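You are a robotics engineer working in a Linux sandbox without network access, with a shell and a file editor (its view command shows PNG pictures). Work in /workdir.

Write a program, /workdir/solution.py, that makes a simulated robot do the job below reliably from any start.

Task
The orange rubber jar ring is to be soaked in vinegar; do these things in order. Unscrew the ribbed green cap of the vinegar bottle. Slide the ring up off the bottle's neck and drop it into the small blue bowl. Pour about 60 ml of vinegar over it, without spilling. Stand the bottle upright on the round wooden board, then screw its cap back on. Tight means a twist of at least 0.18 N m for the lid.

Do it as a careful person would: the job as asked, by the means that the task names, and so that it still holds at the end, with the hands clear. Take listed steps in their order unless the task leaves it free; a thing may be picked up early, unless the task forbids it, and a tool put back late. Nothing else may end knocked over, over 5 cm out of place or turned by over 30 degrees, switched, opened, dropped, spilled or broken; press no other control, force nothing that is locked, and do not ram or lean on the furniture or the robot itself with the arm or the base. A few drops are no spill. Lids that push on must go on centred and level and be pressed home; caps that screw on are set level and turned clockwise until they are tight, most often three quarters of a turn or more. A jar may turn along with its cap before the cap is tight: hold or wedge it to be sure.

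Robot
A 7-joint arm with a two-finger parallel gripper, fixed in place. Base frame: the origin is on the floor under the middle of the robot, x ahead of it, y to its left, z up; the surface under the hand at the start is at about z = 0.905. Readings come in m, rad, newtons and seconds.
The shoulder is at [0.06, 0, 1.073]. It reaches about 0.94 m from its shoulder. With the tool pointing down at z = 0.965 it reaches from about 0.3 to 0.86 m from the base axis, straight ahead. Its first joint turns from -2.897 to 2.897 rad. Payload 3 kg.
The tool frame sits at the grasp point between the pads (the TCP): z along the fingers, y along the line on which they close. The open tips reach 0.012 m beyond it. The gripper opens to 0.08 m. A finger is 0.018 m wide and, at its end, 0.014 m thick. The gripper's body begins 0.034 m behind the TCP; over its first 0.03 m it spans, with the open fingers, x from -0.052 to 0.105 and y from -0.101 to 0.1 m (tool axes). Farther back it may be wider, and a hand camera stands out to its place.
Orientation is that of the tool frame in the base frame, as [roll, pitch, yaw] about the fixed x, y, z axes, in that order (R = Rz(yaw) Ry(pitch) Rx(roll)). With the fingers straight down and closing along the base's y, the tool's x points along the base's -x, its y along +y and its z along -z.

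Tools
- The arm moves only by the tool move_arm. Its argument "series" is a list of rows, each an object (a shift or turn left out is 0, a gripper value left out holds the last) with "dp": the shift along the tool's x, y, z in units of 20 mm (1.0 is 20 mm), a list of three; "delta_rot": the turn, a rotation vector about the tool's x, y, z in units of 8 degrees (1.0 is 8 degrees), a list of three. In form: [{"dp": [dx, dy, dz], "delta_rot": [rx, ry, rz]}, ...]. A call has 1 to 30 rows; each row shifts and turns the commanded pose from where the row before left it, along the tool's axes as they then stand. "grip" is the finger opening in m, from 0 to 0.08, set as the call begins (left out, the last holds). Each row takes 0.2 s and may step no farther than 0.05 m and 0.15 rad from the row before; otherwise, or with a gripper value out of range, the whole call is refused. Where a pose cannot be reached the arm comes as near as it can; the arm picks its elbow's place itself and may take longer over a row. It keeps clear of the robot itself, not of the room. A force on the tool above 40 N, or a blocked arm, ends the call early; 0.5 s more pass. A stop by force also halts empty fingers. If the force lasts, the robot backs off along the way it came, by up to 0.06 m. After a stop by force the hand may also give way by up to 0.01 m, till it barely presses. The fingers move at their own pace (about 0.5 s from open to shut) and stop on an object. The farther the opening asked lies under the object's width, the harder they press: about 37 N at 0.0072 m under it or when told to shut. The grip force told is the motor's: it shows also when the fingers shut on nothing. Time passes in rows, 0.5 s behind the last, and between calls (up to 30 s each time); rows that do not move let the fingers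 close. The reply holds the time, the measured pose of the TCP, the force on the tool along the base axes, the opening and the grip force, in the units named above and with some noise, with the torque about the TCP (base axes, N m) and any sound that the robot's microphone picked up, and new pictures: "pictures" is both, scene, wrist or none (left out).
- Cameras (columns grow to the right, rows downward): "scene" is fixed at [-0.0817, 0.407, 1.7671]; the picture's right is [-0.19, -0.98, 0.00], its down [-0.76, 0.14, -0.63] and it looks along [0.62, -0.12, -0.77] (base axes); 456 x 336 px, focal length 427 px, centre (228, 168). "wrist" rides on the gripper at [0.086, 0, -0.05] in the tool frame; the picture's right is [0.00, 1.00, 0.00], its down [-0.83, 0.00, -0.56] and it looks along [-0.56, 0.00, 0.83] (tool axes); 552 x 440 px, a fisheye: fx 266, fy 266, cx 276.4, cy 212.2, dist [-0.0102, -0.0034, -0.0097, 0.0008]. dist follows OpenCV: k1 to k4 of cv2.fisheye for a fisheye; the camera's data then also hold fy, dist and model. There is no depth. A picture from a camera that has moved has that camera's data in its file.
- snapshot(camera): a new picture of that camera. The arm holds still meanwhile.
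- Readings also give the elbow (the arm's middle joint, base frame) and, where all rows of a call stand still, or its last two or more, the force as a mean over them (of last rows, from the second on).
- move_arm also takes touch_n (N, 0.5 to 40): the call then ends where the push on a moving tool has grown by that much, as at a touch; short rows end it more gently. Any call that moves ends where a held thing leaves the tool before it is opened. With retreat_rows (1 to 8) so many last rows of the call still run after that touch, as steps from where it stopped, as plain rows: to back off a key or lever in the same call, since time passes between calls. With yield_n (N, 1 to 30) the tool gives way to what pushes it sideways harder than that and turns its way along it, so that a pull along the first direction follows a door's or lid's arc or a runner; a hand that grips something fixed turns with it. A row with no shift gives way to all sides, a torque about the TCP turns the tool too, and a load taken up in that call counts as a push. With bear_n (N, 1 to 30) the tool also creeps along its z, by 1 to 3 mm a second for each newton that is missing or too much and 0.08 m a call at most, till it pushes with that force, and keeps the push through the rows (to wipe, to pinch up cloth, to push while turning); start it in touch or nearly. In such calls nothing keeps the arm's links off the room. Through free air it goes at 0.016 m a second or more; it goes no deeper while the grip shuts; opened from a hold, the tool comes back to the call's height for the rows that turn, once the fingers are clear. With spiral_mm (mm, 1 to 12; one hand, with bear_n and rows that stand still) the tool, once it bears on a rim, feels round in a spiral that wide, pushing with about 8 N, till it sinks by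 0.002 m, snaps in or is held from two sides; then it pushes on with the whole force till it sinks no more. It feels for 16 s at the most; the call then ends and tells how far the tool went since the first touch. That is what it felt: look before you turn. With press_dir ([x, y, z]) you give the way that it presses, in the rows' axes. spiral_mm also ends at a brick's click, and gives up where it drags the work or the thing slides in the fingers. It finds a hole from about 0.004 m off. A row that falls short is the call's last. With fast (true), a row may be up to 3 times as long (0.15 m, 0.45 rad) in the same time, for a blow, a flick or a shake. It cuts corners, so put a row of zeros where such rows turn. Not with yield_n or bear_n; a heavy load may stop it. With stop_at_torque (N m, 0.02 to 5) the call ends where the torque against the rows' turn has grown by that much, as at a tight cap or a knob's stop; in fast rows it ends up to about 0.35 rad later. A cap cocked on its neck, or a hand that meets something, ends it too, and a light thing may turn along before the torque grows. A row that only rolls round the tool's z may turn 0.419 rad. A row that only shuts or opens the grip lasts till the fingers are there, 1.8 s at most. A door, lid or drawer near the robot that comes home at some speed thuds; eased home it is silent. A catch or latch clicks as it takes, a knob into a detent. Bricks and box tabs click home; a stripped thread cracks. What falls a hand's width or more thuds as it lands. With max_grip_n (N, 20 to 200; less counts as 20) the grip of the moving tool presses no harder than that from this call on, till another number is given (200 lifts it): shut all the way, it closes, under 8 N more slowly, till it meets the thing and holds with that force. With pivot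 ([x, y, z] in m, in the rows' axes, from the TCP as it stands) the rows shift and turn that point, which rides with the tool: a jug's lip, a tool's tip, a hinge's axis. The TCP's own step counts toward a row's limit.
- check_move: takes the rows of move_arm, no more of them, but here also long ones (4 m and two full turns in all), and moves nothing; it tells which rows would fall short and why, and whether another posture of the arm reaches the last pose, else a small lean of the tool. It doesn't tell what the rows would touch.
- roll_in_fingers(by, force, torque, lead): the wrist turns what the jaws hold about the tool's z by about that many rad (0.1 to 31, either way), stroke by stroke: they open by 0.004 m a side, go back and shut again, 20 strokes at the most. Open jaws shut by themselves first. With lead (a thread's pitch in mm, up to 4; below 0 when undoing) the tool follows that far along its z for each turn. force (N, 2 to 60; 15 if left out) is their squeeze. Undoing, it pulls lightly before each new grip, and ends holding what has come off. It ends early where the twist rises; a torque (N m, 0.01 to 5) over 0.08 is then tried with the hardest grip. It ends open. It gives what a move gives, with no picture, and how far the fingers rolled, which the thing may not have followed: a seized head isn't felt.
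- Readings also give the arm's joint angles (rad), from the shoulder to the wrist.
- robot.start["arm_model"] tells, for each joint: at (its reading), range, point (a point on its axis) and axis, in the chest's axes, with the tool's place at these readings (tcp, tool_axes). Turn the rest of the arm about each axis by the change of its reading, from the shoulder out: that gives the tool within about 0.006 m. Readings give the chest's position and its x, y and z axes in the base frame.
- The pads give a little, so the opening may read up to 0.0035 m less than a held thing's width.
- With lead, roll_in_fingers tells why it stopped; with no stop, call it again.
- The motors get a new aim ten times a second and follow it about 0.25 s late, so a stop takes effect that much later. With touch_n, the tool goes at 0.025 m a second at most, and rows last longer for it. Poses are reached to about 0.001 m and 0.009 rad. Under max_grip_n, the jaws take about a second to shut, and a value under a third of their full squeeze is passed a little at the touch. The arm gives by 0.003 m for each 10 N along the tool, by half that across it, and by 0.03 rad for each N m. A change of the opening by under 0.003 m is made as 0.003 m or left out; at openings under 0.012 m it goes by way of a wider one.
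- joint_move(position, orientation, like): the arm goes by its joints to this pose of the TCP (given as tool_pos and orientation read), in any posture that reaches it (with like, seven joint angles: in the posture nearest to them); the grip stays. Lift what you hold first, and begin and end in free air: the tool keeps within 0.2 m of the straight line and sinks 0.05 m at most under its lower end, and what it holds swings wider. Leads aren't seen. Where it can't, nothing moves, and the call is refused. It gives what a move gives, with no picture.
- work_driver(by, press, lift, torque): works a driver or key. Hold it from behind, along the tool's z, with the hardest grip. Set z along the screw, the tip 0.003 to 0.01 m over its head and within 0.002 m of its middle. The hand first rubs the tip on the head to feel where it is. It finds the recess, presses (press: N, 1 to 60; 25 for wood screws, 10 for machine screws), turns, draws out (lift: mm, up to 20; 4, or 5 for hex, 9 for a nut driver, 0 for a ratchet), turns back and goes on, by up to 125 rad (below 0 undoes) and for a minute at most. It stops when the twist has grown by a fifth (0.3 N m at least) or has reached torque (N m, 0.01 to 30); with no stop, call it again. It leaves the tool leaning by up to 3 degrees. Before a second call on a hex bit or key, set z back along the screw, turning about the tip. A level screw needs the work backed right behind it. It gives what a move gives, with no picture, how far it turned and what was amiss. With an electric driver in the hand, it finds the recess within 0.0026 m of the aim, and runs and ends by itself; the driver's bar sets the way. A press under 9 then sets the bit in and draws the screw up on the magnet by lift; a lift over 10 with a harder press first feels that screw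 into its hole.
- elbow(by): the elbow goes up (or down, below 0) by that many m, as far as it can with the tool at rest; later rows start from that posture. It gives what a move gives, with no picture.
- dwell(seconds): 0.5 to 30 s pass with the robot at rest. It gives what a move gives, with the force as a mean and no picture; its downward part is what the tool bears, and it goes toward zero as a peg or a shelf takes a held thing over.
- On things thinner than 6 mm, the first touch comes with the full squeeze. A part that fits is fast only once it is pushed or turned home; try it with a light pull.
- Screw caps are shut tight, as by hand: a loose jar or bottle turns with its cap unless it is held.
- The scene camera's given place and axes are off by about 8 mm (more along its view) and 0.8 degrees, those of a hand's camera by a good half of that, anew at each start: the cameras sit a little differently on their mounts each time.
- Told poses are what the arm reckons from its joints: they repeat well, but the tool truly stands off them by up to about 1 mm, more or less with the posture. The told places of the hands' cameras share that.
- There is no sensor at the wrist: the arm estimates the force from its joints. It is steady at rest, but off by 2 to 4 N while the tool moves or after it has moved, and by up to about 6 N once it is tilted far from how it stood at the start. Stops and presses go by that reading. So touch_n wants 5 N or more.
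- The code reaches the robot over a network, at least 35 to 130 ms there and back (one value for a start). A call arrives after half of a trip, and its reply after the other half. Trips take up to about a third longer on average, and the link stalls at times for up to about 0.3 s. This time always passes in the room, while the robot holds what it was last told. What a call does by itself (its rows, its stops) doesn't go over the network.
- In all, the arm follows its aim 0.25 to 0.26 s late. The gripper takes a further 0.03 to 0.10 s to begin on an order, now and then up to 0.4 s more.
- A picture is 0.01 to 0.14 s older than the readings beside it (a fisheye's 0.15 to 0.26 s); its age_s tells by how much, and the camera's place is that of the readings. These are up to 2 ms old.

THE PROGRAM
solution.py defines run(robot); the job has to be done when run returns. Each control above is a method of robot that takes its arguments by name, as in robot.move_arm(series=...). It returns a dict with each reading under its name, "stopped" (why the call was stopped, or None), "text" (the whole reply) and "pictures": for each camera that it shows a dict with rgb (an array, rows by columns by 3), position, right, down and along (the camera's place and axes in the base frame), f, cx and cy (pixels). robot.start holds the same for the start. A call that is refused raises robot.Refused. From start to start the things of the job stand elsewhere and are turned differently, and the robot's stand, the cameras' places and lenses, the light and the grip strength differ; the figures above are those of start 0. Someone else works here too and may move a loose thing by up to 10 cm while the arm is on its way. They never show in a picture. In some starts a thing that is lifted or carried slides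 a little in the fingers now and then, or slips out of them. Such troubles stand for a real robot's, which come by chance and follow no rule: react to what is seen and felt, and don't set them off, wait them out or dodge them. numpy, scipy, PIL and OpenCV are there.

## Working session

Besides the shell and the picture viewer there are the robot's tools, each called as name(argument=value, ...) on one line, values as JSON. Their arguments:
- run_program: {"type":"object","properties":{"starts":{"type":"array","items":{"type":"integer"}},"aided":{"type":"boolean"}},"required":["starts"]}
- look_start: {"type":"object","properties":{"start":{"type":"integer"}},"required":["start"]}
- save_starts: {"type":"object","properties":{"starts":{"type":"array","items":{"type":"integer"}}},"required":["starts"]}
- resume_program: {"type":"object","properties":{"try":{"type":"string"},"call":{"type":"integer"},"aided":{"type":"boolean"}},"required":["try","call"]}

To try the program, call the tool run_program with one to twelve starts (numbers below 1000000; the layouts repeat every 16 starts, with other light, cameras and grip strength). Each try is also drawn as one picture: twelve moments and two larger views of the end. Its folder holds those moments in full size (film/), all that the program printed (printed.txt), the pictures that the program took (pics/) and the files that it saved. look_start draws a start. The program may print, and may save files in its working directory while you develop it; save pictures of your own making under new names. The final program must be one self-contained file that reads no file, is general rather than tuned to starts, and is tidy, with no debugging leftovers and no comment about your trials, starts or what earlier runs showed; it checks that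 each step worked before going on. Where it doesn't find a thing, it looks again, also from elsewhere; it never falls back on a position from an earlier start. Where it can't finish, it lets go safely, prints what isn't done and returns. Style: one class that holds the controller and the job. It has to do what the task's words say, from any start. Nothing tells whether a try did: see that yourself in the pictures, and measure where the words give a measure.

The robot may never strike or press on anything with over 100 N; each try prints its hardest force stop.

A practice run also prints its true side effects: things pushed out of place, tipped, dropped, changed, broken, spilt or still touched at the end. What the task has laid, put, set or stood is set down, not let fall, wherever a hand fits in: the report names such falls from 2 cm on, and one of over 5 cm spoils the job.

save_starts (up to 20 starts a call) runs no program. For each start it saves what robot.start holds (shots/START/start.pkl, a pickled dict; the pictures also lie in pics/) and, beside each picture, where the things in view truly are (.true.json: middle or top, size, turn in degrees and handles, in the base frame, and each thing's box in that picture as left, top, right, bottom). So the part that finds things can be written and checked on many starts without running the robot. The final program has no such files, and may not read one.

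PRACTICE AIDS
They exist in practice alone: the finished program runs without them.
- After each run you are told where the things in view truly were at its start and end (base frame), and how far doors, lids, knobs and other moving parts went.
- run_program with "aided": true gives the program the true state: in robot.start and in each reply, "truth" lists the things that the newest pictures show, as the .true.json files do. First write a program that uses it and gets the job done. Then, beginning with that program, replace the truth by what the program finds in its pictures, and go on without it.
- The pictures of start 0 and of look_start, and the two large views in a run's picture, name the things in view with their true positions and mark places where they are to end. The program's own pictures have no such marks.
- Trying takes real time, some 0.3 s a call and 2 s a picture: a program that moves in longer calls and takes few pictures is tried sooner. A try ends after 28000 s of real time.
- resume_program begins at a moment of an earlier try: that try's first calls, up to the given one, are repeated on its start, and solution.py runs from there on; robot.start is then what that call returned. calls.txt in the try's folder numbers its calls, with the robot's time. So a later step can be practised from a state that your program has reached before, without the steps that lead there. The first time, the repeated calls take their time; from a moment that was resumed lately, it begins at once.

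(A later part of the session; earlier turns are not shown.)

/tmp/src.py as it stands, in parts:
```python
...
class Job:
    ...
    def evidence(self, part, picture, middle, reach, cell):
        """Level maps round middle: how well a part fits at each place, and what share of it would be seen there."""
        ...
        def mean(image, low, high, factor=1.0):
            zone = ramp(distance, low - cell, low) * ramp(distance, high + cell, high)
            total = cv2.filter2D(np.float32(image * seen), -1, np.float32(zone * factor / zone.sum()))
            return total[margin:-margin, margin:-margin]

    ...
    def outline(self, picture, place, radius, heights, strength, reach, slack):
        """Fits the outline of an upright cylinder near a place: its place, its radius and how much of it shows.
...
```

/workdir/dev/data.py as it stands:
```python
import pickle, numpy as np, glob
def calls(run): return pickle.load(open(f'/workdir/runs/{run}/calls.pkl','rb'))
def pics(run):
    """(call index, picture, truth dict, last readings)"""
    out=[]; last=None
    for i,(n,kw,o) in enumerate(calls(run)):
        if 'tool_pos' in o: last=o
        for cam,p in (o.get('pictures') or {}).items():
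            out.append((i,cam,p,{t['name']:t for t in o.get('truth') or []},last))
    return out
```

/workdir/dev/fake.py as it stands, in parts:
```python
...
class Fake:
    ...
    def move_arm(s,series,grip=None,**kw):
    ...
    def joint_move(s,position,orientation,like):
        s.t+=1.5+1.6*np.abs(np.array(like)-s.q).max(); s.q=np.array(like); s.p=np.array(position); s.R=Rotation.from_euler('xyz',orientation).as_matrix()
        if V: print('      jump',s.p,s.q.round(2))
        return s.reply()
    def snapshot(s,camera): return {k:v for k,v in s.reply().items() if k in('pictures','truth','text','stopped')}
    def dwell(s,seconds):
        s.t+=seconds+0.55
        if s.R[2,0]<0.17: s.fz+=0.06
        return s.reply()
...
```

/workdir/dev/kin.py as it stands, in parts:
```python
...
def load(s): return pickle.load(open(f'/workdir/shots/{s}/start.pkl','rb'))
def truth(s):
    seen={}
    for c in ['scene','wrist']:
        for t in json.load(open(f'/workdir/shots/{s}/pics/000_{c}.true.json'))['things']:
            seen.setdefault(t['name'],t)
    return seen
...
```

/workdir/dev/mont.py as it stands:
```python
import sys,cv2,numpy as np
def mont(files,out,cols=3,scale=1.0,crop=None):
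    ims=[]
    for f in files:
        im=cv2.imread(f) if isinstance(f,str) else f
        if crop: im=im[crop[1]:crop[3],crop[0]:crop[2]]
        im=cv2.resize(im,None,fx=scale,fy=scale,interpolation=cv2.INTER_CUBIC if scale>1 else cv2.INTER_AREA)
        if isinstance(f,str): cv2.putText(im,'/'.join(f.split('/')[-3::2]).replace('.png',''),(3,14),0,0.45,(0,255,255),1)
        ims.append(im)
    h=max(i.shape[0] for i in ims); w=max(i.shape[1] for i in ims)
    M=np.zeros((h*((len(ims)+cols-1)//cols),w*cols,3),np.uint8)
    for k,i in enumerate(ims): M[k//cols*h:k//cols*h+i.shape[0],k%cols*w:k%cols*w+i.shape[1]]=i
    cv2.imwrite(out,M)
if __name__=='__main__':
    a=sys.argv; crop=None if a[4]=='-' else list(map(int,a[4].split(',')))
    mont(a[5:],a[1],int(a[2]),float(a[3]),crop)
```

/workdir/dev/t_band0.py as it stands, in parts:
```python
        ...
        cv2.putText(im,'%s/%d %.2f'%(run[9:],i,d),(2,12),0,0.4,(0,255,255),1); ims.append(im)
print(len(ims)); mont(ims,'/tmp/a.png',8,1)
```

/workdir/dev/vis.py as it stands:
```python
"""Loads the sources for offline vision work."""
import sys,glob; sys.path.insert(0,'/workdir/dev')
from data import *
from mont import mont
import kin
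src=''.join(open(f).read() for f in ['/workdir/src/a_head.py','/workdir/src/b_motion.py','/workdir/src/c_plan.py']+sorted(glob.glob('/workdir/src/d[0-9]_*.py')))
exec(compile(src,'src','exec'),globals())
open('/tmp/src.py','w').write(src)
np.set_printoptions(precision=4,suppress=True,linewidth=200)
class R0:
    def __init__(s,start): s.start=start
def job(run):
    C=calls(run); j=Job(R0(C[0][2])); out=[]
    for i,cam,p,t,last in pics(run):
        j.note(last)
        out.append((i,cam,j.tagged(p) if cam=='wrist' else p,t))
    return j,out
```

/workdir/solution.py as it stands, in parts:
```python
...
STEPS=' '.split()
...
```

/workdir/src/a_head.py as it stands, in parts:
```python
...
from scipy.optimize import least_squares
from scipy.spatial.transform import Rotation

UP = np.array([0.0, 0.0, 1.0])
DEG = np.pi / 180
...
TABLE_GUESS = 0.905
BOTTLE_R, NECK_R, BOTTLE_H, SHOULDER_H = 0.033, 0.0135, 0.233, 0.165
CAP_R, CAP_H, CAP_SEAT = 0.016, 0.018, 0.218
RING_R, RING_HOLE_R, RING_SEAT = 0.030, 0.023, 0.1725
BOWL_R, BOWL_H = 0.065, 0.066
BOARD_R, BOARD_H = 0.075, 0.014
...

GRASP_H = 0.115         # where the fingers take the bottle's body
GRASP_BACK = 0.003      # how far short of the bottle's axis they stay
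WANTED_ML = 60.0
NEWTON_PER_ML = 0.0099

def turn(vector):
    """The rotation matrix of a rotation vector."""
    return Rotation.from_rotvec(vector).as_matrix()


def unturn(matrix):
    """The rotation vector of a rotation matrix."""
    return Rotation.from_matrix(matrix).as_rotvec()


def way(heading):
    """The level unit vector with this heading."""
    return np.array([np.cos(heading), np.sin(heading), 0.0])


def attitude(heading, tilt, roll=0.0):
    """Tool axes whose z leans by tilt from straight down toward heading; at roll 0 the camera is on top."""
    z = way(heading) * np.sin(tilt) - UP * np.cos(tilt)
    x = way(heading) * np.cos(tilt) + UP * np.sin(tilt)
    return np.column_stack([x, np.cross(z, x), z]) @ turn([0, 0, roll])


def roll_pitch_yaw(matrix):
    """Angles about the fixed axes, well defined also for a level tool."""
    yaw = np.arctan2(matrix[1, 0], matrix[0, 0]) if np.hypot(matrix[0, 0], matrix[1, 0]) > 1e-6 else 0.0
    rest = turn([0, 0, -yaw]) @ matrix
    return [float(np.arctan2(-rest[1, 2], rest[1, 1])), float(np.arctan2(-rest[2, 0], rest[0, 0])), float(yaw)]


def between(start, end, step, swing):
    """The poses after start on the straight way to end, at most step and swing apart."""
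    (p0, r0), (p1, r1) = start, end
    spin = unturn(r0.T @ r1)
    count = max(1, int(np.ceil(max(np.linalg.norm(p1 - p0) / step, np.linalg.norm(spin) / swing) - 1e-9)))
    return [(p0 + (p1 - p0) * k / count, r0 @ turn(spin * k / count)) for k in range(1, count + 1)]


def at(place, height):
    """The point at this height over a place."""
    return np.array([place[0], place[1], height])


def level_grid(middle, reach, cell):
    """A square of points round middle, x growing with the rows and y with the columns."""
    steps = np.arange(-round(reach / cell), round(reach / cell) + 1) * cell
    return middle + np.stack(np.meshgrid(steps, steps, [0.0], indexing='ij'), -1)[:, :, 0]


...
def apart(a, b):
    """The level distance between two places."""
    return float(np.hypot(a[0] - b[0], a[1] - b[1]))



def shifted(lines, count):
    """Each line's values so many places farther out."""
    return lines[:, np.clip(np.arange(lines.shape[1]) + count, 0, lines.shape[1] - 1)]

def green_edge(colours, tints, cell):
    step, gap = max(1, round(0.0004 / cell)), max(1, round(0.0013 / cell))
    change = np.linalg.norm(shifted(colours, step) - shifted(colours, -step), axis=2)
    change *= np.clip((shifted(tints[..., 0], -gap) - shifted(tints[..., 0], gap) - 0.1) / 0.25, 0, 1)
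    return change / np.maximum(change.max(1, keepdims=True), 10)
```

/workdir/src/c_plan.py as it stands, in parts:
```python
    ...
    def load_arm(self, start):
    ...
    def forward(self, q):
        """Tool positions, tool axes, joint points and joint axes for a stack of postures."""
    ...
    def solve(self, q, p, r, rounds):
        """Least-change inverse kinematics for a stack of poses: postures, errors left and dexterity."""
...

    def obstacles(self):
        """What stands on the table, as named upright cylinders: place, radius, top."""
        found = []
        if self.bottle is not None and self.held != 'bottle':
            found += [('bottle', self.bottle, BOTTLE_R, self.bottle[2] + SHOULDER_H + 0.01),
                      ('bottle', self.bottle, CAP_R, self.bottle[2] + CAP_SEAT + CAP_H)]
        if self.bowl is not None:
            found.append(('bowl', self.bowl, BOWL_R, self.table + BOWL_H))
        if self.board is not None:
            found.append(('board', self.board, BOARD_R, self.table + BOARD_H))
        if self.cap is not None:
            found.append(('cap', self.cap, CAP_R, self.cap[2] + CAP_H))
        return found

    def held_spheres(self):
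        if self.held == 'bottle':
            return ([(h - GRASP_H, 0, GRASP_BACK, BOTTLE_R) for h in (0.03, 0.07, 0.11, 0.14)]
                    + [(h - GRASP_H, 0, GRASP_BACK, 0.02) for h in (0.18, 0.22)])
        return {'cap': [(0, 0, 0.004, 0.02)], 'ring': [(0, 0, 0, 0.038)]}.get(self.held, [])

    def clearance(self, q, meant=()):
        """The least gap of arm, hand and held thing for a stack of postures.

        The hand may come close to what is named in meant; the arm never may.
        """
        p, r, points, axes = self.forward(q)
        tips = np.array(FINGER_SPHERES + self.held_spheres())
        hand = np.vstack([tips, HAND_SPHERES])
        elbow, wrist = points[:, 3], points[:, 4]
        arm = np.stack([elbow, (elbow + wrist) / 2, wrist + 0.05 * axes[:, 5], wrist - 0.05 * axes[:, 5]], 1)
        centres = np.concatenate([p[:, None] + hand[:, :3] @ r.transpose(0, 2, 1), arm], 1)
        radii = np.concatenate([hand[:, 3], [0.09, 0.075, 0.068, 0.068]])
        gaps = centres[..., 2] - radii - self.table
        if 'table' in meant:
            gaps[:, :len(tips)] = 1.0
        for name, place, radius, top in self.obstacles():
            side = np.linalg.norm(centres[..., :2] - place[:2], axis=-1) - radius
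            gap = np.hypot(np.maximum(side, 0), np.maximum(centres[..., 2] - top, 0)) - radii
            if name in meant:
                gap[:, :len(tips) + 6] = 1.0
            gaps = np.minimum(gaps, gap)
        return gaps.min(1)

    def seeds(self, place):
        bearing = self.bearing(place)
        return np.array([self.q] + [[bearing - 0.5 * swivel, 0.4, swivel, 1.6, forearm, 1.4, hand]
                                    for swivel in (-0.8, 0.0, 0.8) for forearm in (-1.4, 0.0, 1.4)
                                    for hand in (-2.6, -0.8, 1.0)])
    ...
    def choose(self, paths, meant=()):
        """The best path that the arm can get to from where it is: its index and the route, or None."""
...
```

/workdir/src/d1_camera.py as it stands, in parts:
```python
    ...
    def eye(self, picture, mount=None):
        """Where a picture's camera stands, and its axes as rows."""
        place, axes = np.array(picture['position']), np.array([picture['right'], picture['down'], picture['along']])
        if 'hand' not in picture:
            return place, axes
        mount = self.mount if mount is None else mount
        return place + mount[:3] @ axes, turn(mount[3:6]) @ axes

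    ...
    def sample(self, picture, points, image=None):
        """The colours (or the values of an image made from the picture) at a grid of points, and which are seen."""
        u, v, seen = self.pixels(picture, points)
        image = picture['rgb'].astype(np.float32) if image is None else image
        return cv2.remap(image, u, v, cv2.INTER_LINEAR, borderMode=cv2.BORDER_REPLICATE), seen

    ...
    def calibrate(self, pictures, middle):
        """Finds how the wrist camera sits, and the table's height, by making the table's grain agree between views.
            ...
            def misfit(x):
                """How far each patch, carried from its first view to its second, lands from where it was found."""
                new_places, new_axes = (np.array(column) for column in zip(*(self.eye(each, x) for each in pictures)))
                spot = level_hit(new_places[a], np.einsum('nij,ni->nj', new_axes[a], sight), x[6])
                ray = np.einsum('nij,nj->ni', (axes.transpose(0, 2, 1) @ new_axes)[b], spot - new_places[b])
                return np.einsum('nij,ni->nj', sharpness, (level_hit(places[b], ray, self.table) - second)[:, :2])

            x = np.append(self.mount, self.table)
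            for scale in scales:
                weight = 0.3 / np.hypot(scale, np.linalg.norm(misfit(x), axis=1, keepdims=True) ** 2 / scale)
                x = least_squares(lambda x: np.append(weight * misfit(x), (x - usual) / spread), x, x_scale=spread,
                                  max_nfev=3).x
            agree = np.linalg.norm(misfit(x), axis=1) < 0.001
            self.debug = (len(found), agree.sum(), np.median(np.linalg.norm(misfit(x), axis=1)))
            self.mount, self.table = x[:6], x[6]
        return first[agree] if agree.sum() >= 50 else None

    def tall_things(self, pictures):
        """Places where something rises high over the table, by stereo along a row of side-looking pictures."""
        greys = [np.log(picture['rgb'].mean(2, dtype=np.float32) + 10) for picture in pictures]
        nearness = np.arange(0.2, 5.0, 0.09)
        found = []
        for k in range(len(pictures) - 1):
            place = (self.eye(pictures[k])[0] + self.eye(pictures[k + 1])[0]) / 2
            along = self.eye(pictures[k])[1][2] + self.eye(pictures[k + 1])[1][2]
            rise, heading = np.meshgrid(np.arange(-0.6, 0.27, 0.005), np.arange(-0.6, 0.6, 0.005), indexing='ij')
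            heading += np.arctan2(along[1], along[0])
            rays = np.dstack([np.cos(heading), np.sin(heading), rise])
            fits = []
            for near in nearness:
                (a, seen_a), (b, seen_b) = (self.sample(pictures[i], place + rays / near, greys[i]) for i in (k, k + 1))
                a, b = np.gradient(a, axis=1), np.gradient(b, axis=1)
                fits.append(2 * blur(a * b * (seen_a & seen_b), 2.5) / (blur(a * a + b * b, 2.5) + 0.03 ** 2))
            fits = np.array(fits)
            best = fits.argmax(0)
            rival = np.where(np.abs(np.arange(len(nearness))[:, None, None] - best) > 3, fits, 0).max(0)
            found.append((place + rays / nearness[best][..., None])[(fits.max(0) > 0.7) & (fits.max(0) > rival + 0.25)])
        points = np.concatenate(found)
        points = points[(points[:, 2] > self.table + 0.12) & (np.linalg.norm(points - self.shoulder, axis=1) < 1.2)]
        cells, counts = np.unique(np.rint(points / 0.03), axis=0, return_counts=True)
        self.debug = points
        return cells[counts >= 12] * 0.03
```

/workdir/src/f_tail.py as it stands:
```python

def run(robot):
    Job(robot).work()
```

```bash
cd /workdir; mkdir -p old; cp -r src old/src_015; cd src; rm d_truth.py
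python3 - <<'E'
import re
s=open('a_head.py').read()
s=s.replace("from scipy.spatial.transform import Rotation","from scipy.spatial import cKDTree\nfrom scipy.spatial.transform import Rotation")
s=s.replace("""BOTTLE_R, NECK_R, BOTTLE_H, SHOULDER_H = 0.033, 0.0135, 0.233, 0.165
""","""BOTTLE_R, BOTTLE_H, SHOULDER_H = 0.033, 0.233, 0.175
BAND_R, BAND_SEAT = 0.0152, 0.212       # the green band that stays on the neck
""")
s=s.replace("""GRASP_H = 0.115 ""","""ENOUGH = {'cap': 0.5, 'ring': 0.25, 'band': 0.36, 'bowl': 0.42, 'board': 0.3}   # the least fit that counts as seen

GRASP_H = 0.115 """)
s=s.replace("""


def shifted""","""

def shifted""").replace("""1)]

def green_edge(colours, tints, cell):
""","""1)]


def green_edge(colours, tints, cell):
    \"\"\"Along each line, how much like the outer edge of something green each place is.\"\"\"
""")
s=s.rstrip('\n')+'\n'
open('a_head.py','w').write(s)

s=open('c_plan.py').read()
a=s.index("    def obstacles(self):"); b=s.index("    def held_spheres")
s=s[:a]+'''    def obstacles(self):
        """What stands on the table, as named upright cylinders: place, radius, top."""
        shapes = {'bottle': [(BOTTLE_R, SHOULDER_H), (CAP_R, CAP_SEAT + CAP_H)], 'bowl': [(BOWL_R, BOWL_H)],
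                  'board': [(BOARD_R, BOARD_H)], 'cap': [(CAP_R, CAP_H)], 'ring': []}
        return [(name, place, radius, place[2] + height) for name, place in self.place.items() if name != self.held
                for radius, height in shapes[name]]

'''+s[b:]
s=s.replace("""            gaps = np.minimum(gaps, gap)
        return gaps.min(1)
""","""            gaps = np.minimum(gaps, gap)
        if self.tall is not None:
            # Stereo places these less surely, so they make a way dear long before they bar it.
            gap = self.tall.query(centres)[0] - radii - 0.015
            gaps = np.minimum(gaps, 0.012 + np.maximum(0.5 * gap, 0.1 * gap))
        return gaps.min(1)
""")
open('c_plan.py','w').write(s)

s=open('d1_camera.py').read()
s=s.replace("            self.debug = (len(found), agree.sum(), np.median(np.linalg.norm(misfit(x), axis=1)))\n","")
s=s.replace("""        self.debug = points
        return cells[counts >= 12] * 0.03
""","""        cells = cells[counts >= 12] * 0.03
        cells = cells[np.linalg.norm(cells[:, :2] - self.place['bottle'][:2], axis=1) > 0.09]
        cells = cells[(np.linalg.norm(cells[:, None] - cells, axis=2) < 0.075).sum(1) >= 4]
        return cKDTree(cells) if len(cells) else None
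""")
open('d1_camera.py','w').write(s)
E
cat > b_motion.py <<'E'


class Job:
    """The controller and the job. A step that goes wrong raises RuntimeError and is taken up again."""

    def __init__(self, robot):
        self.robot = robot
        self.load_arm(robot.start)
        self.note(robot.start)
        self.aim = (self.p, self.r)     # the pose last commanded
        self.table = TABLE_GUESS
        self.mount = np.zeros(6)        # how far the wrist camera sits off its told pose
        self.wood = {}                  # the tints of wood, for each camera
        self.place = {}                 # where the foot of each thing was last seen
        self.bare = np.empty((0, 3))    # places on the bare table
        self.tall = None                # places where other things rise high over it
        self.worn = ['cap', 'ring']     # what the bottle has on
        self.held = None
        self.lean = None                # how the hand takes the cap: tilt, roll, stroke
        self.poured = 0.0
        self.tip = FIRST_TIP            # how far the bottle has been tipped

    # ------------------------------------------------------------------ moving

    def note(self, reply):
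        self.reply = reply
        self.p = np.array(reply['tool_pos'])
        self.r = Rotation.from_euler('xyz', reply['orientation']).as_matrix()
        self.q = np.array(reply['joint angles'])
        self.width = reply['grip_width']
        return reply

    def follow(self, poses, **options):
        """Runs the tool through these poses, a row for each, and tells whether it got to the last one."""
        for first in range(0, len(poses), 30):
            rows = []
            for p, r in poses[first:first + 30]:
                rows.append({'dp': (self.aim[1].T @ (p - self.aim[0]) / 0.02).tolist(),
                             'delta_rot': (unturn(self.aim[1].T @ r) / (8 * DEG)).tolist()})
                self.aim = (p, r)
            reply = self.note(self.robot.move_arm(series=rows, **options))
            stop = reply['stopped'] or ('out of reach' if 'out of reach' in reply['text'] else '')
            if stop:
                touched = 'as much as was asked' in stop
                self.aim = (self.p, self.aim[1] if touched else self.r)
                if touched or (self.held == 'ring' and 'left the tool' in stop):
                    return False
                raise RuntimeError(f'the arm was stopped: {stop}')
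            if self.held in LEAST_WIDTH and self.width < LEAST_WIDTH[self.held]:
                raise RuntimeError(f'the {self.held} left the fingers')
        return True

    def go(self, *poses, step=0.04, swing=0.14, **options):
        """Goes through poses that may lie far apart, on straight lines."""
        return self.follow([pose for a, b in zip((self.aim, *poses), poses) for pose in between(a, b, step, swing)],
                           **options)

    def shift(self, vector, **options):
        return self.go((self.aim[0] + vector, self.aim[1]), **options)

    def go_exactly(self, pose):
        """Goes to a pose in free air and takes up what the arm is left short of it."""
        self.go(pose, step=0.02)
        if np.linalg.norm(self.p - pose[0]) > 0.0006:
            self.aim = (self.p, self.aim[1])
            self.go(pose, step=0.02)

    def grip(self, opening):
        self.follow([self.aim], grip=opening)
        return self.width

    def travel(self, paths, meant=()):
        """Goes to the first pose of the best of these paths and gives its index, or None if none will do."""
        chosen = self.choose(paths, meant)
        if chosen is None:
            return None
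        index, route = chosen
        ps, rs, _, _ = self.forward(route)
        ps[-1], rs[-1] = paths[index][0]
        for q, p, r in zip(route, ps, rs):
            self.note(self.robot.joint_move(position=p.tolist(), orientation=roll_pitch_yaw(r), like=q.tolist()))
            self.aim = (p, r)
            if self.reply['stopped']:
                self.aim = (self.p, self.r)
                raise RuntimeError(f'the arm was stopped: {self.reply["stopped"]}')
        return index

E
python3 - <<'E'
s=open('/workdir/src/a_head.py').read()
s=s.replace("WANTED_ML = 60.0\n","LEAST_WIDTH = {'cap': 0.014, 'bottle': 0.05}\nWANTED_ML = 60.0\nFIRST_TIP = 66 * DEG    # nothing flows before this\n")
open('/workdir/src/a_head.py','w').write(s)
E
cat > d3_find.py <<'E'

    def marks(self, name):
        """The parts by which a thing is known, and their heights over its foot."""
        if name == 'bottle':
            return {part: {'cap': CAP_SEAT + 0.008, 'ring': RING_SEAT, 'band': BAND_SEAT}[part]
                    for part in self.worn or ['band']}
        return {name: {'bowl': BOWL_H, 'board': BOARD_H, 'cap': 0.008, 'ring': 0.003}[name]}

    def spot(self, name, pictures, middle, reach):
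        """Where near middle a thing fits the pictures best, and how well: 1 is enough."""
        cell = 0.001 if reach < 0.2 else 0.002
        scores = []
        for part, height in self.marks(name).items():
            fit, seen = np.sum([self.evidence(part, picture, middle + UP * height, reach, cell)
                                for picture in pictures], axis=0)
            scores.append(fit / (seen + 0.25 * np.sqrt(len(pictures))) / ENOUGH[part])
        score, grid = np.mean(scores, axis=0), level_grid(middle, reach, cell)
        best = np.unravel_index(score.argmax(), score.shape)
        weight = np.maximum(score - 0.85 * score[best], 1e-12) * (np.linalg.norm(grid - grid[best], axis=2) < 0.008)
        return np.tensordot(weight, grid, 2) / weight.sum(), score[best]

    def see(self, name, picture):
        """Finds a thing again in a picture, at or near its last place, and tells whether it showed."""
        for reach in (0.015, 0.13):
            place, score = self.spot(name, [picture], self.place[name], reach)
            if score >= 1 and apart(place, self.place[name]) < reach - 0.005:
                self.place[name] = place
                return True
        return False

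    def sight(self, name, picture):
        """The axis of the cap, or of the bare neck, from its outline: a place, and how surely each way is known."""
        if name == 'cap' or 'cap' in self.worn:
            radius, heights = CAP_R, (0.0, CAP_H) if name == 'cap' else (BAND_SEAT + 0.0025, CAP_SEAT + CAP_H - 0.0015)
        else:
            radius, heights = BAND_R, (BAND_SEAT - 0.002, BAND_SEAT + 0.002)
        place = self.place[name]
        for reach in (0.008, 0.003):
            place, _, _ = self.outline(picture, place, radius, heights, green_edge, reach, 0.001)
        along = (place - self.eye(picture)[0])[:2]
        return place, np.eye(2) - 0.95 * np.outer(along, along) / (along @ along)

    def overlook(self, bearing, views):
        """Pictures from high over the table at this bearing, for each (tilt, side) of the views that can be reached."""
        hover = at(self.shoulder + 0.52 * way(bearing), self.table + 0.36)
        return [self.look() for tilt, side in views
                if self.travel([[(hover, attitude(bearing + side * DEG, tilt * DEG, np.pi))]]) is not None]

    def search(self, name):
        """Looks for a thing from several places, with both cameras."""
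        last = at(self.place.get(name, self.shoulder + 0.6 * way(self.bearing(self.p))), self.table)
        for offset in (0.0, -0.5, 0.5):
            bearing = self.bearing(last) + offset
            if self.held == 'bottle':
                hover = at(self.shoulder + 0.55 * way(bearing), self.table + 0.3)
                pictures = [self.look() for side in (-90, -45, 0, 45, 90)
                            if self.travel([[(hover, attitude(bearing + side * DEG, 90 * DEG))]]) is not None]
            else:
                pictures = self.overlook(bearing, [(0, 90), (0, 0), (0, -90)])
            pictures.append(self.robot.snapshot(camera='scene')['pictures']['scene'])
            place, score = max((self.spot(name, [picture], last, 0.45) for picture in pictures), key=lambda x: x[1])
            if score >= 1:
                self.place[name] = place
                return
        raise RuntimeError(f'the {name} is not to be seen')

    def survey(self):
        """Learns how the wrist camera sits, where the things stand, where the table is bare and what else is tall."""
        start, names = self.robot.start['pictures'], ('bottle', 'bowl', 'board')
        first = dict(start['wrist'], hand=(self.p, self.r, self.width))
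        ahead = at(self.shoulder + 0.5 * way(self.bearing(self.p)), self.table)
        guesses = [self.spot(name, [start['scene']], ahead, 0.6) for name in names]
        middle = np.mean([place for place, score in guesses if score >= 1] or [ahead], axis=0)
        for offset in (0.0, 0.3, -0.3):
            bearing = self.bearing(middle) + offset
            down = self.overlook(bearing, [(0, 90), (0, 0), (0, -90)])
            slanting = self.overlook(bearing, [(30, side) for side in range(-80, 101, 36)])
            middle = self.shoulder + 0.6 * way(bearing)
            bare = self.calibrate([first] + down + slanting, middle)
            if bare is not None:
                break
        else:
            raise RuntimeError('the table does not show clearly')
        for name in names:
            place, score = self.spot(name, down + slanting, at(middle, self.table), 0.55)
            if score >= 1:
                self.place[name] = place
            else:
                self.search(name)
        self.tall = self.tall_things(slanting)
        self.bare = self.wooden(bare, down + slanting)

    def wooden(self, places, pictures):
        """Those of these places on the table that have the tint of wood and lie amid others like them."""
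        places = at(np.unique(places.round(3), axis=0).T, np.full(len(np.unique(places.round(3), axis=0)), self.table)).T
        tints, seen = zip(*(self.sample(picture, places[None], self.tints(picture)) for picture in pictures))
        off = np.abs(np.concatenate(tints)[..., :2]).max(2)
        places = places[np.ma.median(np.ma.array(off, mask=~np.concatenate(seen)), axis=0).filled(1.0) < 0.17]
        around = np.array([0.05 * way(heading) for heading in np.arange(8) * np.pi / 4])
        return places[cKDTree(places).query(places[:, None] + around)[0].max(1) < 0.04]

    def free_places(self):
        """Places on the bare table, best first: away from the things and well within reach."""
        def merit(place):
            gap = min(apart(place, other) - radius for _, other, radius, _ in self.obstacles())
            return min(gap, 0.15) - 0.5 * max(0.0, abs(apart(place, self.shoulder) - 0.57) - 0.08) - 0.05 * apart(
                place, self.p)
        return sorted(self.bare, key=merit, reverse=True)[:30]
E
cat > e_job.py <<'E'

    # ------------------------------------------------------------------ coming to things

    def come_to(self, name, paths_at, meant, lead=()):
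        """Goes to the best of the paths at a thing and looks at it there; follows the thing if it has been moved.

        The look is taken after the path's poses named in lead. Gives the path's index and the picture.
        """
        for _ in range(4):
            place = self.place[name]
            paths = paths_at(place)
            index = self.travel(paths, meant)
            if index is None:
                raise RuntimeError(f'there is no way to get at the {name}')
            self.go(*(paths[index][k] for k in lead))
            picture = self.look()
            seen = self.see(name, picture)
            if seen and apart(self.place[name], place) < 0.015:
                return index, picture
            if lead:
                self.go(paths[index][0])
            if not seen:
                self.search(name)
        raise RuntimeError(f'the {name} does not stay where it was seen')

    def check_still(self, name):
        """Looks once more that a thing is where it was, and gives the picture."""
        place, picture = self.place[name], self.look()
        if not self.see(name, picture) or apart(self.place[name], place) > 0.012:
            raise RuntimeError(f'the {name} is no longer where it was')
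        return picture

    def side_headings(self, place, sides=(1, -1)):
        return self.bearing(place) + np.radians([side * angle for side in sides for angle in range(20, 121, 10)])

    def side_paths(self, place, height, lift, sides=(1, -1)):
        """Level ways in to the bottle's axis at this height and up again, each begun with a look from above."""
        centre = place + UP * height
        paths = []
        for heading in self.side_headings(place, sides):
            back = centre - 0.085 * way(heading)
            stations = (at(back, place[2] + 0.31), at(back, place[2] + 0.235), back, centre, centre + UP * lift / 2,
                        centre + UP * lift)
            paths.append([(p, attitude(heading, 90 * DEG)) for p in stations])
        return paths

    def come_beside(self, height, lift, sides=(1, -1)):
        """Brings the open hand level with the bottle at this height, just short of it. Gives the path's last poses."""
        self.grip(0.08)
        index, _ = self.come_to('bottle', lambda place: self.side_paths(place, height, lift, sides), ('bottle',))
        self.go(self.side_paths(self.place['bottle'], height, lift, sides)[index][1])
        self.check_still('bottle')
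        path = self.side_paths(self.place['bottle'], height, lift, sides)[index]
        self.go(path[2])
        return path[3:]

    # ------------------------------------------------------------------ the cap

    def cap_paths(self, seat, lean, sense):
        """Ways to a cap whose lower edge is at seat: a swing above it to see it from two sides, the way down, and
        a stroke about its axis, counter-clockwise for sense 1. On the table (sense 0) there is no stroke."""
        tilt, roll, stroke = lean
        centre = seat + UP * (0.012 * np.cos(tilt) + 0.009 * np.sin(tilt) + 0.0025)
        swing = sense * stroke or 70 * DEG
        paths = []
        for middle in self.bearing(seat) + np.radians(range(-40, 41, 5) if tilt and sense else range(-180, 180, 15)):
            headings = middle + swing * np.linspace(-0.5, 0.5, 9)
            rs = [attitude(heading, tilt, roll) for heading in headings]
            hovers = [(centre + 0.06 * UP - 0.05 * np.sin(tilt) * way(heading), r) for heading, r in zip(headings, rs)]
            paths.append(hovers[::-2] + [(centre + 0.03 * UP, rs[0])] + [(centre, r) for r in rs[:9 if sense else 1]])
        return paths

    def choose_lean(self, sense):
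        """The most upright way of holding the cap (tilt, roll, stroke) that the arm has room for at the bottle."""
        costs = []
        for lean in np.radians(LEANS):
            ranked = self.rate(self.cap_paths(self.place['bottle'] + UP * CAP_SEAT, lean, sense), ('bottle',))
            costs.append(ranked[0][0] if ranked else np.inf)
            if costs[-1] < 1.25:
                break
        if not np.isfinite(min(costs)):
            raise RuntimeError('the top of the bottle is out of reach')
        return np.radians(LEANS[int(np.argmin(costs))])

    def aim_at(self, name, sense):
        """Fixes the axis of the cap, or of the neck, from two sides and comes close over it. Gives the pose there."""
        def paths_at(place):
            return self.cap_paths(place + UP * (CAP_SEAT if name == 'bottle' else 0.0), self.lean, sense)

        index, picture = self.come_to(name, paths_at, (name, 'table'))
        first, first_weight = self.sight(name, picture)
        self.go(*paths_at(first)[index][1:5])
        second, second_weight = self.sight(name, self.check_still(name))
        self.place[name] = at(np.linalg.solve(first_weight + second_weight,
                                              first_weight @ first[:2] + second_weight @ second[:2]), first[2])
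        path = paths_at(self.place[name])[index]
        self.go_exactly(path[5])
        return path[6]

    def pinch_cap(self):
        if abs(self.grip(0.0) - 2 * CAP_R) > 0.004:
            raise RuntimeError('the fingers missed the cap')

    def bear(self, newtons, angle=0.0, wait=0, aside=0.0):
        """Presses straight down and turns the hand about the upright, while it moves aside by this much."""
        p, r = self.aim
        count = int(np.ceil(abs(angle) / (6 * DEG)))
        poses = [(p, r)] * wait + [(p + aside * k / count, turn(UP * angle * k / count) @ r) for k in range(1, count + 1)]
        self.follow(poses, bear_n=newtons, press_dir=(-r.T @ UP).tolist())

    def unload(self):
        """Takes the press off."""
        self.bear(2, wait=7)
        self.aim = (at(self.aim[0], self.p[2]), self.aim[1])

    def twist(self, sense, centre, enough):
        """Turns the pinched cap, stroke by stroke, until enough(angle so far, twists felt) holds.

        The hand presses on the cap, so that the bottle's foot grips what it stands on and does not turn along.
        """
        tilt, _, stroke = self.lean
        parts = int(np.ceil(stroke / (35 * DEG)))
        twists = []
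        while True:
            for part in range(parts):
                gently = sense < 0 and len(twists) * stroke / parts < 100 * DEG
                self.bear(12 if gently else 30, sense * stroke / parts, 0 if part else 4, 0.7 * at(centre - self.p, 0.0))
                twists.append(-sense * np.dot(self.reply['torque'], self.r[:, 2]) / self.r[2, 2])
                self.log('twist', len(twists) * stroke / parts / DEG, twists[-1], self.p - centre)
                if enough(len(twists) * stroke / parts, twists):
                    self.unload()
                    return
            self.unload()
            risen = min(len(twists) * stroke / parts / (300 * DEG), 1.0)
            centre = at(self.p, centre[2])
            hold = centre + UP * THREAD_RISE * (risen if sense > 0 else 1 - risen)
            self.grip(0.056)
            r, count = self.aim[1], int(np.ceil(stroke / (0.14 if tilt else 0.4)))
            self.aim = (self.p, r)
            self.go((hold, r))
            self.follow([(hold, turn(-sense * UP * stroke * k / count) @ r) for k in range(1, count + 1)])
            self.go_exactly(self.aim)
            self.pinch_cap()

    def unscrew(self):
        self.grip(0.08)
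        self.lean = self.choose_lean(1)
        pose = self.aim_at('bottle', 1)
        self.go_exactly(pose)
        self.pinch_cap()
        self.twist(1, pose[0], lambda angle, _: angle > 395 * DEG)
        stand, ring = self.aim, at(self.p, self.place['bottle'][2] + RING_SEAT)
        self.held = 'cap'
        self.shift(0.03 * UP, step=0.006)
        aside = 0.015 * self.r[:, 1]
        self.shift(aside)
        picture = self.look()
        stayed, came = (self.evidence('ring', picture, place, 0.004, 0.001)[0].max()
                        for place in (ring, ring + 0.027 * UP + aside))
        self.log('lift test', stayed, came)
        if came > stayed:
            self.shift(-aside)
            self.go((stand[0] - 0.004 * UP, stand[1]), touch_n=8)
            self.held = None
            raise RuntimeError('the bottle turned with its cap')
        self.worn.remove('cap')
        self.place['bottle'] = at(ring, self.place['bottle'][2])
        self.shift(0.03 * UP - 0.04 * way(self.bearing(self.p)))

    def park_cap(self):
        for place in self.free_places():
            paths = [path[4:] for path in self.cap_paths(place, self.lean, 0)]
            index = self.travel(paths, ('table',))
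            if index is not None:
                break
        else:
            raise RuntimeError('there is no free place for the cap')
        hover, above, (down, r) = paths[index]
        self.look()
        self.go(above, (down + 0.012 * UP, r), step=0.02)
        self.go((down - 0.012 * UP, r), touch_n=6)
        self.log('parked', self.p - down)
        self.held, self.place['cap'] = None, at(self.p, self.table)
        self.grip(0.06)
        self.go(above, hover, grip=0.08)
        if not self.see('cap', self.look()):
            self.search('cap')

    def uncap(self):
        """unscrew the cap"""
        if 'cap' in self.worn:
            self.unscrew()
        if self.held == 'cap':
            self.park_cap()

    def fetch_cap(self):
        self.grip(0.08)
        self.lean = self.choose_lean(-1)
        self.go_exactly(self.aim_at('cap', 0))
        self.pinch_cap()
        self.held = 'cap'
        self.look()
        self.shift(0.07 * UP, step=0.02)

    def recap(self):
        """screw the cap back on"""
        if self.held != 'cap':
            self.fetch_cap()
        centre, r = self.aim_at('bottle', -1)
        self.go_exactly((centre + 0.019 * UP, r))
        self.go((centre - 0.004 * UP, r), touch_n=6)
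        self.log('touched', self.p - centre)
        self.bear(10, wait=8)
        self.log('seated', self.p - centre)
        if self.p[2] > centre[2] + 0.008:
            self.unload()
            raise RuntimeError('the cap did not go over the neck')
        self.held, self.worn = None, ['cap']
        del self.place['cap']

        def tight(angle, twists):
            return angle > 395 * DEG and (np.mean(twists[-3:]) > np.mean(twists[:6]) + 0.14 or angle > 700 * DEG)

        self.twist(-1, centre, tight)
        self.place['bottle'] = at(self.p, self.place['bottle'][2])
        self.grip(0.08)
        self.shift(0.03 * UP)
        self.shift(0.04 * UP - 0.04 * way(self.bearing(self.p)))
        self.check_still('bottle')

    # ------------------------------------------------------------------ the ring

    def slide_ring_off(self):
        (centre, r), *_ = self.come_beside(RING_SEAT - 0.001, 0.13)
        self.go_exactly((centre, r))
        if self.grip(0.039) < 0.045:
            raise RuntimeError('the fingers missed the ring')
        self.held = 'ring'
        for height, step in ((BOTTLE_H - 0.012, 0.01), (BOTTLE_H + 0.012, 0.004), (BOTTLE_H + 0.07, 0.012)):
            for _ in range(3):
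                if self.go((at(centre, self.place['bottle'][2] + height), r), step=step):
                    break
            self.log('ring up')
        self.worn.remove('ring')
        self.look()

    def drop_ring(self):
        def paths_at(place):
            return [[(at(place + back * way(heading), self.table + height), attitude(heading, 45 * DEG))
                     for back, height in ((-0.03, 0.22), (0.0, 0.15), (0.008, 0.085))]
                    for heading in np.radians(range(-180, 180, 15))]

        index, _ = self.come_to('bowl', paths_at, ('bowl',))
        hover, above, low = paths_at(self.place['bowl'])[index]
        self.go(above, low, step=0.025)
        self.held = None
        self.grip(0.07)
        self.go(above, hover, grip=0.08)
        picture = self.check_still('bowl')
        self.log('ring dropped')

    def move_ring(self):
        """slide the ring off the neck and drop it into the bowl"""
        if 'ring' in self.worn:
            self.slide_ring_off()
        self.drop_ring()

    # ------------------------------------------------------------------ the bottle

    def peek(self, place, heading, sense):
        """Two poses beside a place: the held bottle upright, and tipped so that the camera sees past it."""
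        hand = at(place + 0.132 * sense * way(heading + 90 * DEG) - 0.11 * way(heading), self.table + 0.2)
        return [(hand, attitude(heading, 90 * DEG, sense * tip * DEG)) for tip in (0, 30)]

    def pour_paths(self, place):
        """Rolls that tip the held bottle's mouth over the bowl, in either sense and from every side."""
        paths = []
        for sense, heading in itertools.product((1, -1), self.side_headings(place)):
            hand = at(place + 0.132 * sense * way(heading + 90 * DEG) - GRASP_BACK * way(heading), self.table + 0.125)
            paths.append(self.peek(place, heading, sense) + [
                (hand + UP * rise, attitude(heading, 90 * DEG, sense * tip * DEG))
                for tip, rise in ((35, 0.04), (60, 0.0), (80, 0.0), (98, 0.0))])
        return paths

    def stand_paths(self, place):
        """Ways to set the held bottle down on the board and draw the hand away."""
        paths = []
        for sense, heading in itertools.product((1, -1), self.side_headings(place)):
            hand = place + UP * (BOARD_H + GRASP_H) - GRASP_BACK * way(heading)
            back = hand - 0.085 * way(heading)
            paths.append(self.peek(place, heading, sense) + [
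                (p, attitude(heading, 90 * DEG)) for p in (hand + 0.07 * UP, hand, back, back + 0.19 * UP)])
        return paths

    def grasp_side(self):
        """The side (1 or -1) from which the hand holds the bottle best all the way: taking, pouring and standing."""
        costs = {1: 0.0, -1: 0.0}
        for paths, meant, self.held in ((self.pour_paths(self.place['bowl']), ('bowl',), 'bottle'),
                                        (self.stand_paths(self.place['board']), ('board', 'table'), 'bottle'),
                                        (self.side_paths(self.place['bottle'], GRASP_H, 0.08), ('bottle',), None)):
            ranked = self.rate(paths, meant)
            for side in costs:
                costs[side] += min([cost for cost, _, q, _ in ranked if side * q[4] > 0.5], default=100.0)
        self.log('sides', costs)
        return min(costs, key=costs.get)

    def take_bottle(self):
        (centre, r), *_ = self.come_beside(GRASP_H, 0.08, (self.grasp_side(),))
        self.go_exactly((centre - GRASP_BACK * r[:, 2], r))
        if abs(self.grip(0.0) - 2 * BOTTLE_R) > 0.005:
            raise RuntimeError('the fingers missed the bottle')
        self.held = 'bottle'
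        self.look()
        self.shift(0.08 * UP, step=0.016)
        self.look()

    def weigh(self):
        """The time, and the upward force on the hand in ml of vinegar."""
        reply = self.note(self.robot.dwell(seconds=0.5))
        return reply['clock'], reply['mean force'][2] / NEWTON_PER_ML

    def let_flow(self, hand, r_at, amount):
        """Tips the bottle on by small steps until about this many ml have left it, and gives how many did.

        The force reading shifts with every move, so only its change while the arm rests tells the flow.
        """
        flowed, rate, since = 0.0, 0.0, None
        while self.tip < 97 * DEG:
            self.go((hand, r_at(self.tip)))
            clock, weight = self.weigh()
            while True:
                last_clock, last_weight = clock, weight
                clock, weight = self.weigh()
                new = (weight - last_weight) / (clock - last_clock)
                self.log('pour', self.tip / DEG, weight, new, flowed)
                if not -4 < new < rate + 16:
                    continue
                new = new if new > 2.5 or flowed else 0.0
                gap = last_clock - (since or last_clock - 1.0)
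                flowed += new * (clock - last_clock) + gap * (0.35 * rate + 0.65 * new)
                rate, since = max(new, 0.0), clock
                if flowed + 1.5 * rate > amount:
                    return flowed + 0.8 * rate
                if rate < 3.5:
                    break
            self.tip += (1.0 if flowed or self.poured else 2.0) * DEG
        return flowed

    def pour(self):
        """pour 60 ml of vinegar over the ring"""
        if self.held != 'bottle':
            self.take_bottle()
        index, picture = self.come_to('bowl', self.pour_paths, ('bowl',), lead=(1,))
        upright, peek, near, (hand, r), further, _ = self.pour_paths(self.place['bowl'])[index]
        sense = np.sign(unturn(r.T @ further[1])[2])
        while self.poured < WANTED_ML - 5:
            self.go(near, (hand, r), step=0.03)
            self.look()
            self.poured += self.let_flow(hand, lambda tip: r @ turn([0, 0, sense * (tip - 60 * DEG)]), 15)
            self.go((hand, r))
            self.look()
            self.go(near, peek, step=0.03)
            self.check_still('bowl')
            self.log('poured', self.poured)
        self.go(upright)

    def stand_bottle(self):
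        """stand the bottle on the board"""
        if self.held != 'bottle':
            self.take_bottle()
        index, _ = self.come_to('board', self.stand_paths, ('board', 'table'), lead=(1,))
        upright, _, above, (down, r), back, up = self.stand_paths(self.place['board'])[index]
        self.go(upright, above)
        self.go((down + 0.02 * UP, r), step=0.02)
        if self.go((down - 0.008 * UP, r), touch_n=8):
            raise RuntimeError('the bottle did not meet the board')
        self.log('stood', self.p - down)
        self.held, self.place['bottle'] = None, self.place['board'] + UP * BOARD_H
        self.grip(self.width + 0.007)
        self.grip(0.08)
        self.go(back, step=0.02)
        self.go(up)
        picture = self.check_still('bottle')
        self.see('board', picture)

    # ------------------------------------------------------------------ the job

    def work(self):
        self.survey()
        self.uncap()
        self.move_ring()
        self.pour()
        self.stand_bottle()
        self.recap()
E
python3 - <<'E'
s=open('/workdir/src/a_head.py').read()
s=s.replace("LEAST_WIDTH =","""THREAD_RISE = 0.003     # how far the cap rises on its thread
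LEANS = ((0, 0, 200), (10, 180, 140), (18, 180, 130), (18, 180, 100), (30, 0, 100), (38, 0, 100), (38, 0, 80),
         (45, 0, 80), (45, 0, 60), (45, 0, 45))     # ways to hold the cap: tilt, roll and stroke in degrees
LEAST_WIDTH =""")
open('/workdir/src/a_head.py','w').write(s)
E
cat > z_dev.py <<'E'


import pickle, time as _time, traceback
np.set_printoptions(precision=4, suppress=True, linewidth=220)
KEY = {'bottle': 'condiment bottle', 'bowl': 'small bowl', 'board': 'round cheese board', 'cap': 'lid', 'ring': 'rubber jar seal'}


class Spy:
    def __init__(s, robot):
        s.r, s.start, s.truth, s.calls, s.notes = robot, robot.start, {}, [('start', {}, robot.start)], []
        s.take(robot.start)

    def take(s, o):
        for t in o.get('truth') or []:
            old = s.truth.get(t['name'])
            if old and t['name'] in (KEY['bowl'], KEY['board']) and apart(old['centre'], t['centre']) > 0.004:
                print('   [%d] !!MOVED %s %s -> %s' % (len(s.calls) - 1, t['name'], old['centre'], t['centre']))
            s.truth[t['name']] = t

    def __getattr__(s, name):
        if name == 'Refused':
            return s.r.Refused
        def call(**kw):
            o = getattr(s.r, name)(**kw)
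            s.calls.append((name, kw, o)); s.take(o)
            extra = [l for l in o['text'].split('\n') if not l.startswith(('clock', 'tool_pos', 'orientation', 'ft_force', 'torque', 'grip_width', 'grasp_force', 'joint', 'elbow', 'chest', 'stops so far', 'mean force', 'truth', 'picture'))]
            extra = [l[:260] for l in extra if l.strip() and '.png' not in l and l != 'taken']
            if extra: print('   [%d] %s %s' % (len(s.calls) - 1, name, ' | '.join(extra)))
            return o
        return call


def _log(self, tag, *more):
    o = self.reply
    T = self.robot.truth
    seen = {t['name'] for t in self.robot.calls[-1][2].get('truth') or []}
    tr = ' '.join('%s%s y%d t%d' % (n[:3], T[n]['centre'], T[n]['yaw'], T[n]['tilt']) for n in ('condiment bottle', 'lid', 'rubber jar seal') if n in seen)
    more = [round(float(m), 3) if isinstance(m, (float, np.floating)) else m for m in more]
    print('[%d] %.1fs %s' % (len(self.robot.calls) - 1, o['clock'], tag), *more, '| p', self.p, 'F', o['ft_force'], 'w', o['grip_width'], o['grasp_force'], tr, flush=True)


Job.log = _log


def _err(self, name, place):
    t = self.robot.truth.get(KEY[name])
    return ((np.array(place[:2]) - t['centre'][:2]) * 1000).round(1) if t else None


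def _wrap(name):
    inner = getattr(Job, name)
    def outer(self, *a, **k):
        self.log('>> ' + name, self.q.round(2), *[x for x in a if isinstance(x, str)])
        try:
            return inner(self, *a, **k)
        except Exception as e:
            if not getattr(e, 'told', 0): self.log('!!RAISED', name, repr(e)); e.told = 1
            raise
    setattr(Job, name, outer)


for _n in STEPS:
    if hasattr(Job, _n): _wrap(_n)

_spot, _sight, _aim_at, _look, _lean = Job.spot, Job.sight, Job.aim_at, Job.look, Job.choose_lean
def spot(self, name, pictures, middle, reach):
    place, score = _spot(self, name, pictures, middle, reach)
    print('   [%d] spot %s n%d reach %.3f score %.2f err %s' % (len(self.robot.calls) - 1, name, len(pictures), reach, score, _err(self, name, place)), place)
    if ASSIST and len(pictures) == 1 and 'hand' in pictures[0] and reach == 0.13 and (score < 1 or np.abs(_err(self, name, place)).max() > 6):
        print('   !!ASSIST'); return at(self.robot.truth[KEY[name]]['centre'], middle[2]), 2
    return place, score
def sight(self, name, picture):
    out = _sight(self, name, picture); print('   sight', name, _err(self, name, out[0])); return out
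def aim_at(self, name, sense):
    out = _aim_at(self, name, sense); print('   aimed', name, _err(self, name, self.place[name])); return out
def look(self):
    import sys
    out = _look(self)
    self.robot.notes.append(dict(call=len(self.robot.calls) - 1, by=[sys._getframe(k).f_code.co_name for k in (1, 2, 3)], mount=self.mount.copy(), table=self.table, place=dict(self.place), worn=list(self.worn), held=self.held, wood=dict(self.wood), poured=self.poured))
    return out
def choose_lean(self, sense):
    out = _lean(self, sense); print('   lean', np.degrees(out)); return out
Job.spot, Job.sight, Job.aim_at, Job.look, Job.choose_lean = spot, sight, aim_at, look, choose_lean
_run = run


def run(robot):
    spy = Spy(robot)
    try:
        _run(spy)
    except Exception:
        traceback.print_exc()
    finally:
        pickle.dump(spy.calls, open('calls.pkl', 'wb')); pickle.dump(spy.notes, open('notes.pkl', 'wb'))
        print('cpu %.0f' % _time.process_time() + '\n.' * 45)
E
cat > ../dev/build.sh <<'E'
#!/bin/bash
# build.sh [extra]   (env ASSIST=1 lets the truth stand in where vision fails)
cd /workdir/src
{ cat a_head.py b_motion.py c_plan.py d[0-9]_*.py e_job.py f_tail.py; echo "ASSIST=${ASSIST:-0}"; echo "STEPS='survey search recover let_go unscrew park_cap slide_ring_off pick_ring drop_ring take_bottle pour stand_bottle fetch_cap recap'.split()"; cat $1 z_dev.py; } > ../solution.py
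python3 -m py_compile ../solution.py
E
cd ..; ASSIST=1 dev/build.sh; cat dev/kin.py
```

```text
import numpy as np, pickle, json
from scipy.spatial.transform import Rotation as Rot
def load(s): return pickle.load(open(f'/workdir/shots/{s}/start.pkl','rb'))
def truth(s):
    seen={}
    for c in ['scene','wrist']:
        for t in json.load(open(f'/workdir/shots/{s}/pics/000_{c}.true.json'))['things']:
            seen.setdefault(t['name'],t)
    return seen
if __name__=='__main__':
    for s in range(16):
        d=load(s); t=truth(s)
        R=Rot.from_euler('xyz',d['orientation']).as_matrix(); p=np.array(d['tool_pos'])
        w=d['pictures']['wrist']
        out=[]
        for n in ['condiment bottle','small bowl','round cheese board']:
            c=np.array(t[n]['centre'][:2])-[0.06,0]
            out.append((round(float(np.hypot(*c)),3),round(float(np.degrees(np.arctan2(c[1],c[0]))))))
        b,w_,o=[np.array(t[n]['centre'][:2]) for n in ['condiment bottle','small bowl','round cheese board']]
        print(s,out,'d bot-bowl %.3f bot-board %.3f bowl-board %.3f'%(np.linalg.norm(b-w_),np.linalg.norm(b-o),np.linalg.norm(w_-o)),(R.T@(w['position']-p)).round(3),(R.T@w['along']).round(2),w['cx'],w['cy'], d['arm_model']['range'][6])
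```

```bash
cd /workdir/dev; cat > mk_world.py <<'E'
from vis import *
cal=pickle.load(open('cal.pkl','rb')); out={}; ims=[]
for run,(m,tb,bare) in cal.items():
    j,P=job(run); j.mount=m; j.table=tb
    W=[p for i,c,p,t in P if c=='wrist']; T={t['name']:t for t in calls(run)[0][2]['truth']}
    j.place['bottle']=at(T['condiment bottle']['centre'],tb)
    tall=j.tall_things(W[4:10]); b=j.wooden(bare,W[1:10]); n=int(run[9:])%16
    out[n]=(None if tall is None else tall.data,b); print(n,len(bare),len(b),None if tall is None else len(tall.data))
    g=level_grid(np.array([0.55,0.1,tb]),0.9,0.004)
    acc=np.zeros(g.shape); k=np.zeros(g.shape[:2])+1e-6
    for p in W[:10]:
        c,s=j.sample(p,g); acc+=c*s[...,None]; k+=s
    im=np.ascontiguousarray((acc/k[...,None])[...,::-1].astype(np.uint8))
    px=lambda p:(int((p[1]-0.1+0.9)/0.004),int((p[0]-0.55+0.9)/0.004))
    for p in bare: cv2.circle(im,px(p),1,(255,255,255),-1)
    for p in b: cv2.circle(im,px(p),2,(255,0,0),-1)
    for p in (tall.data if tall is not None else []): cv2.circle(im,px(p),3,(0,int(np.clip((p[2]-1.0)*600,0,255)),255),-1)
    cv2.circle(im,px([0.06,0]),6,(0,255,0),2); cv2.putText(im,run[-2:],(4,20),0,0.7,(0,255,255),2)
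    ims.append(im)
mont(ims,'/tmp/a.png',4,1); pickle.dump(out,open('world.pkl','wb'))
E
python3 mk_world.py
```

```text
0 2549 203 39
2 1668 159 49
3 2181 185 67
5 3193 207 94
6 2097 179 41
7 2481 178 38
8 1454 146 47
9 1788 194 46
10 3027 204 57
11 2739 180 66
13 2558 193 67
15 2454 213 90
```

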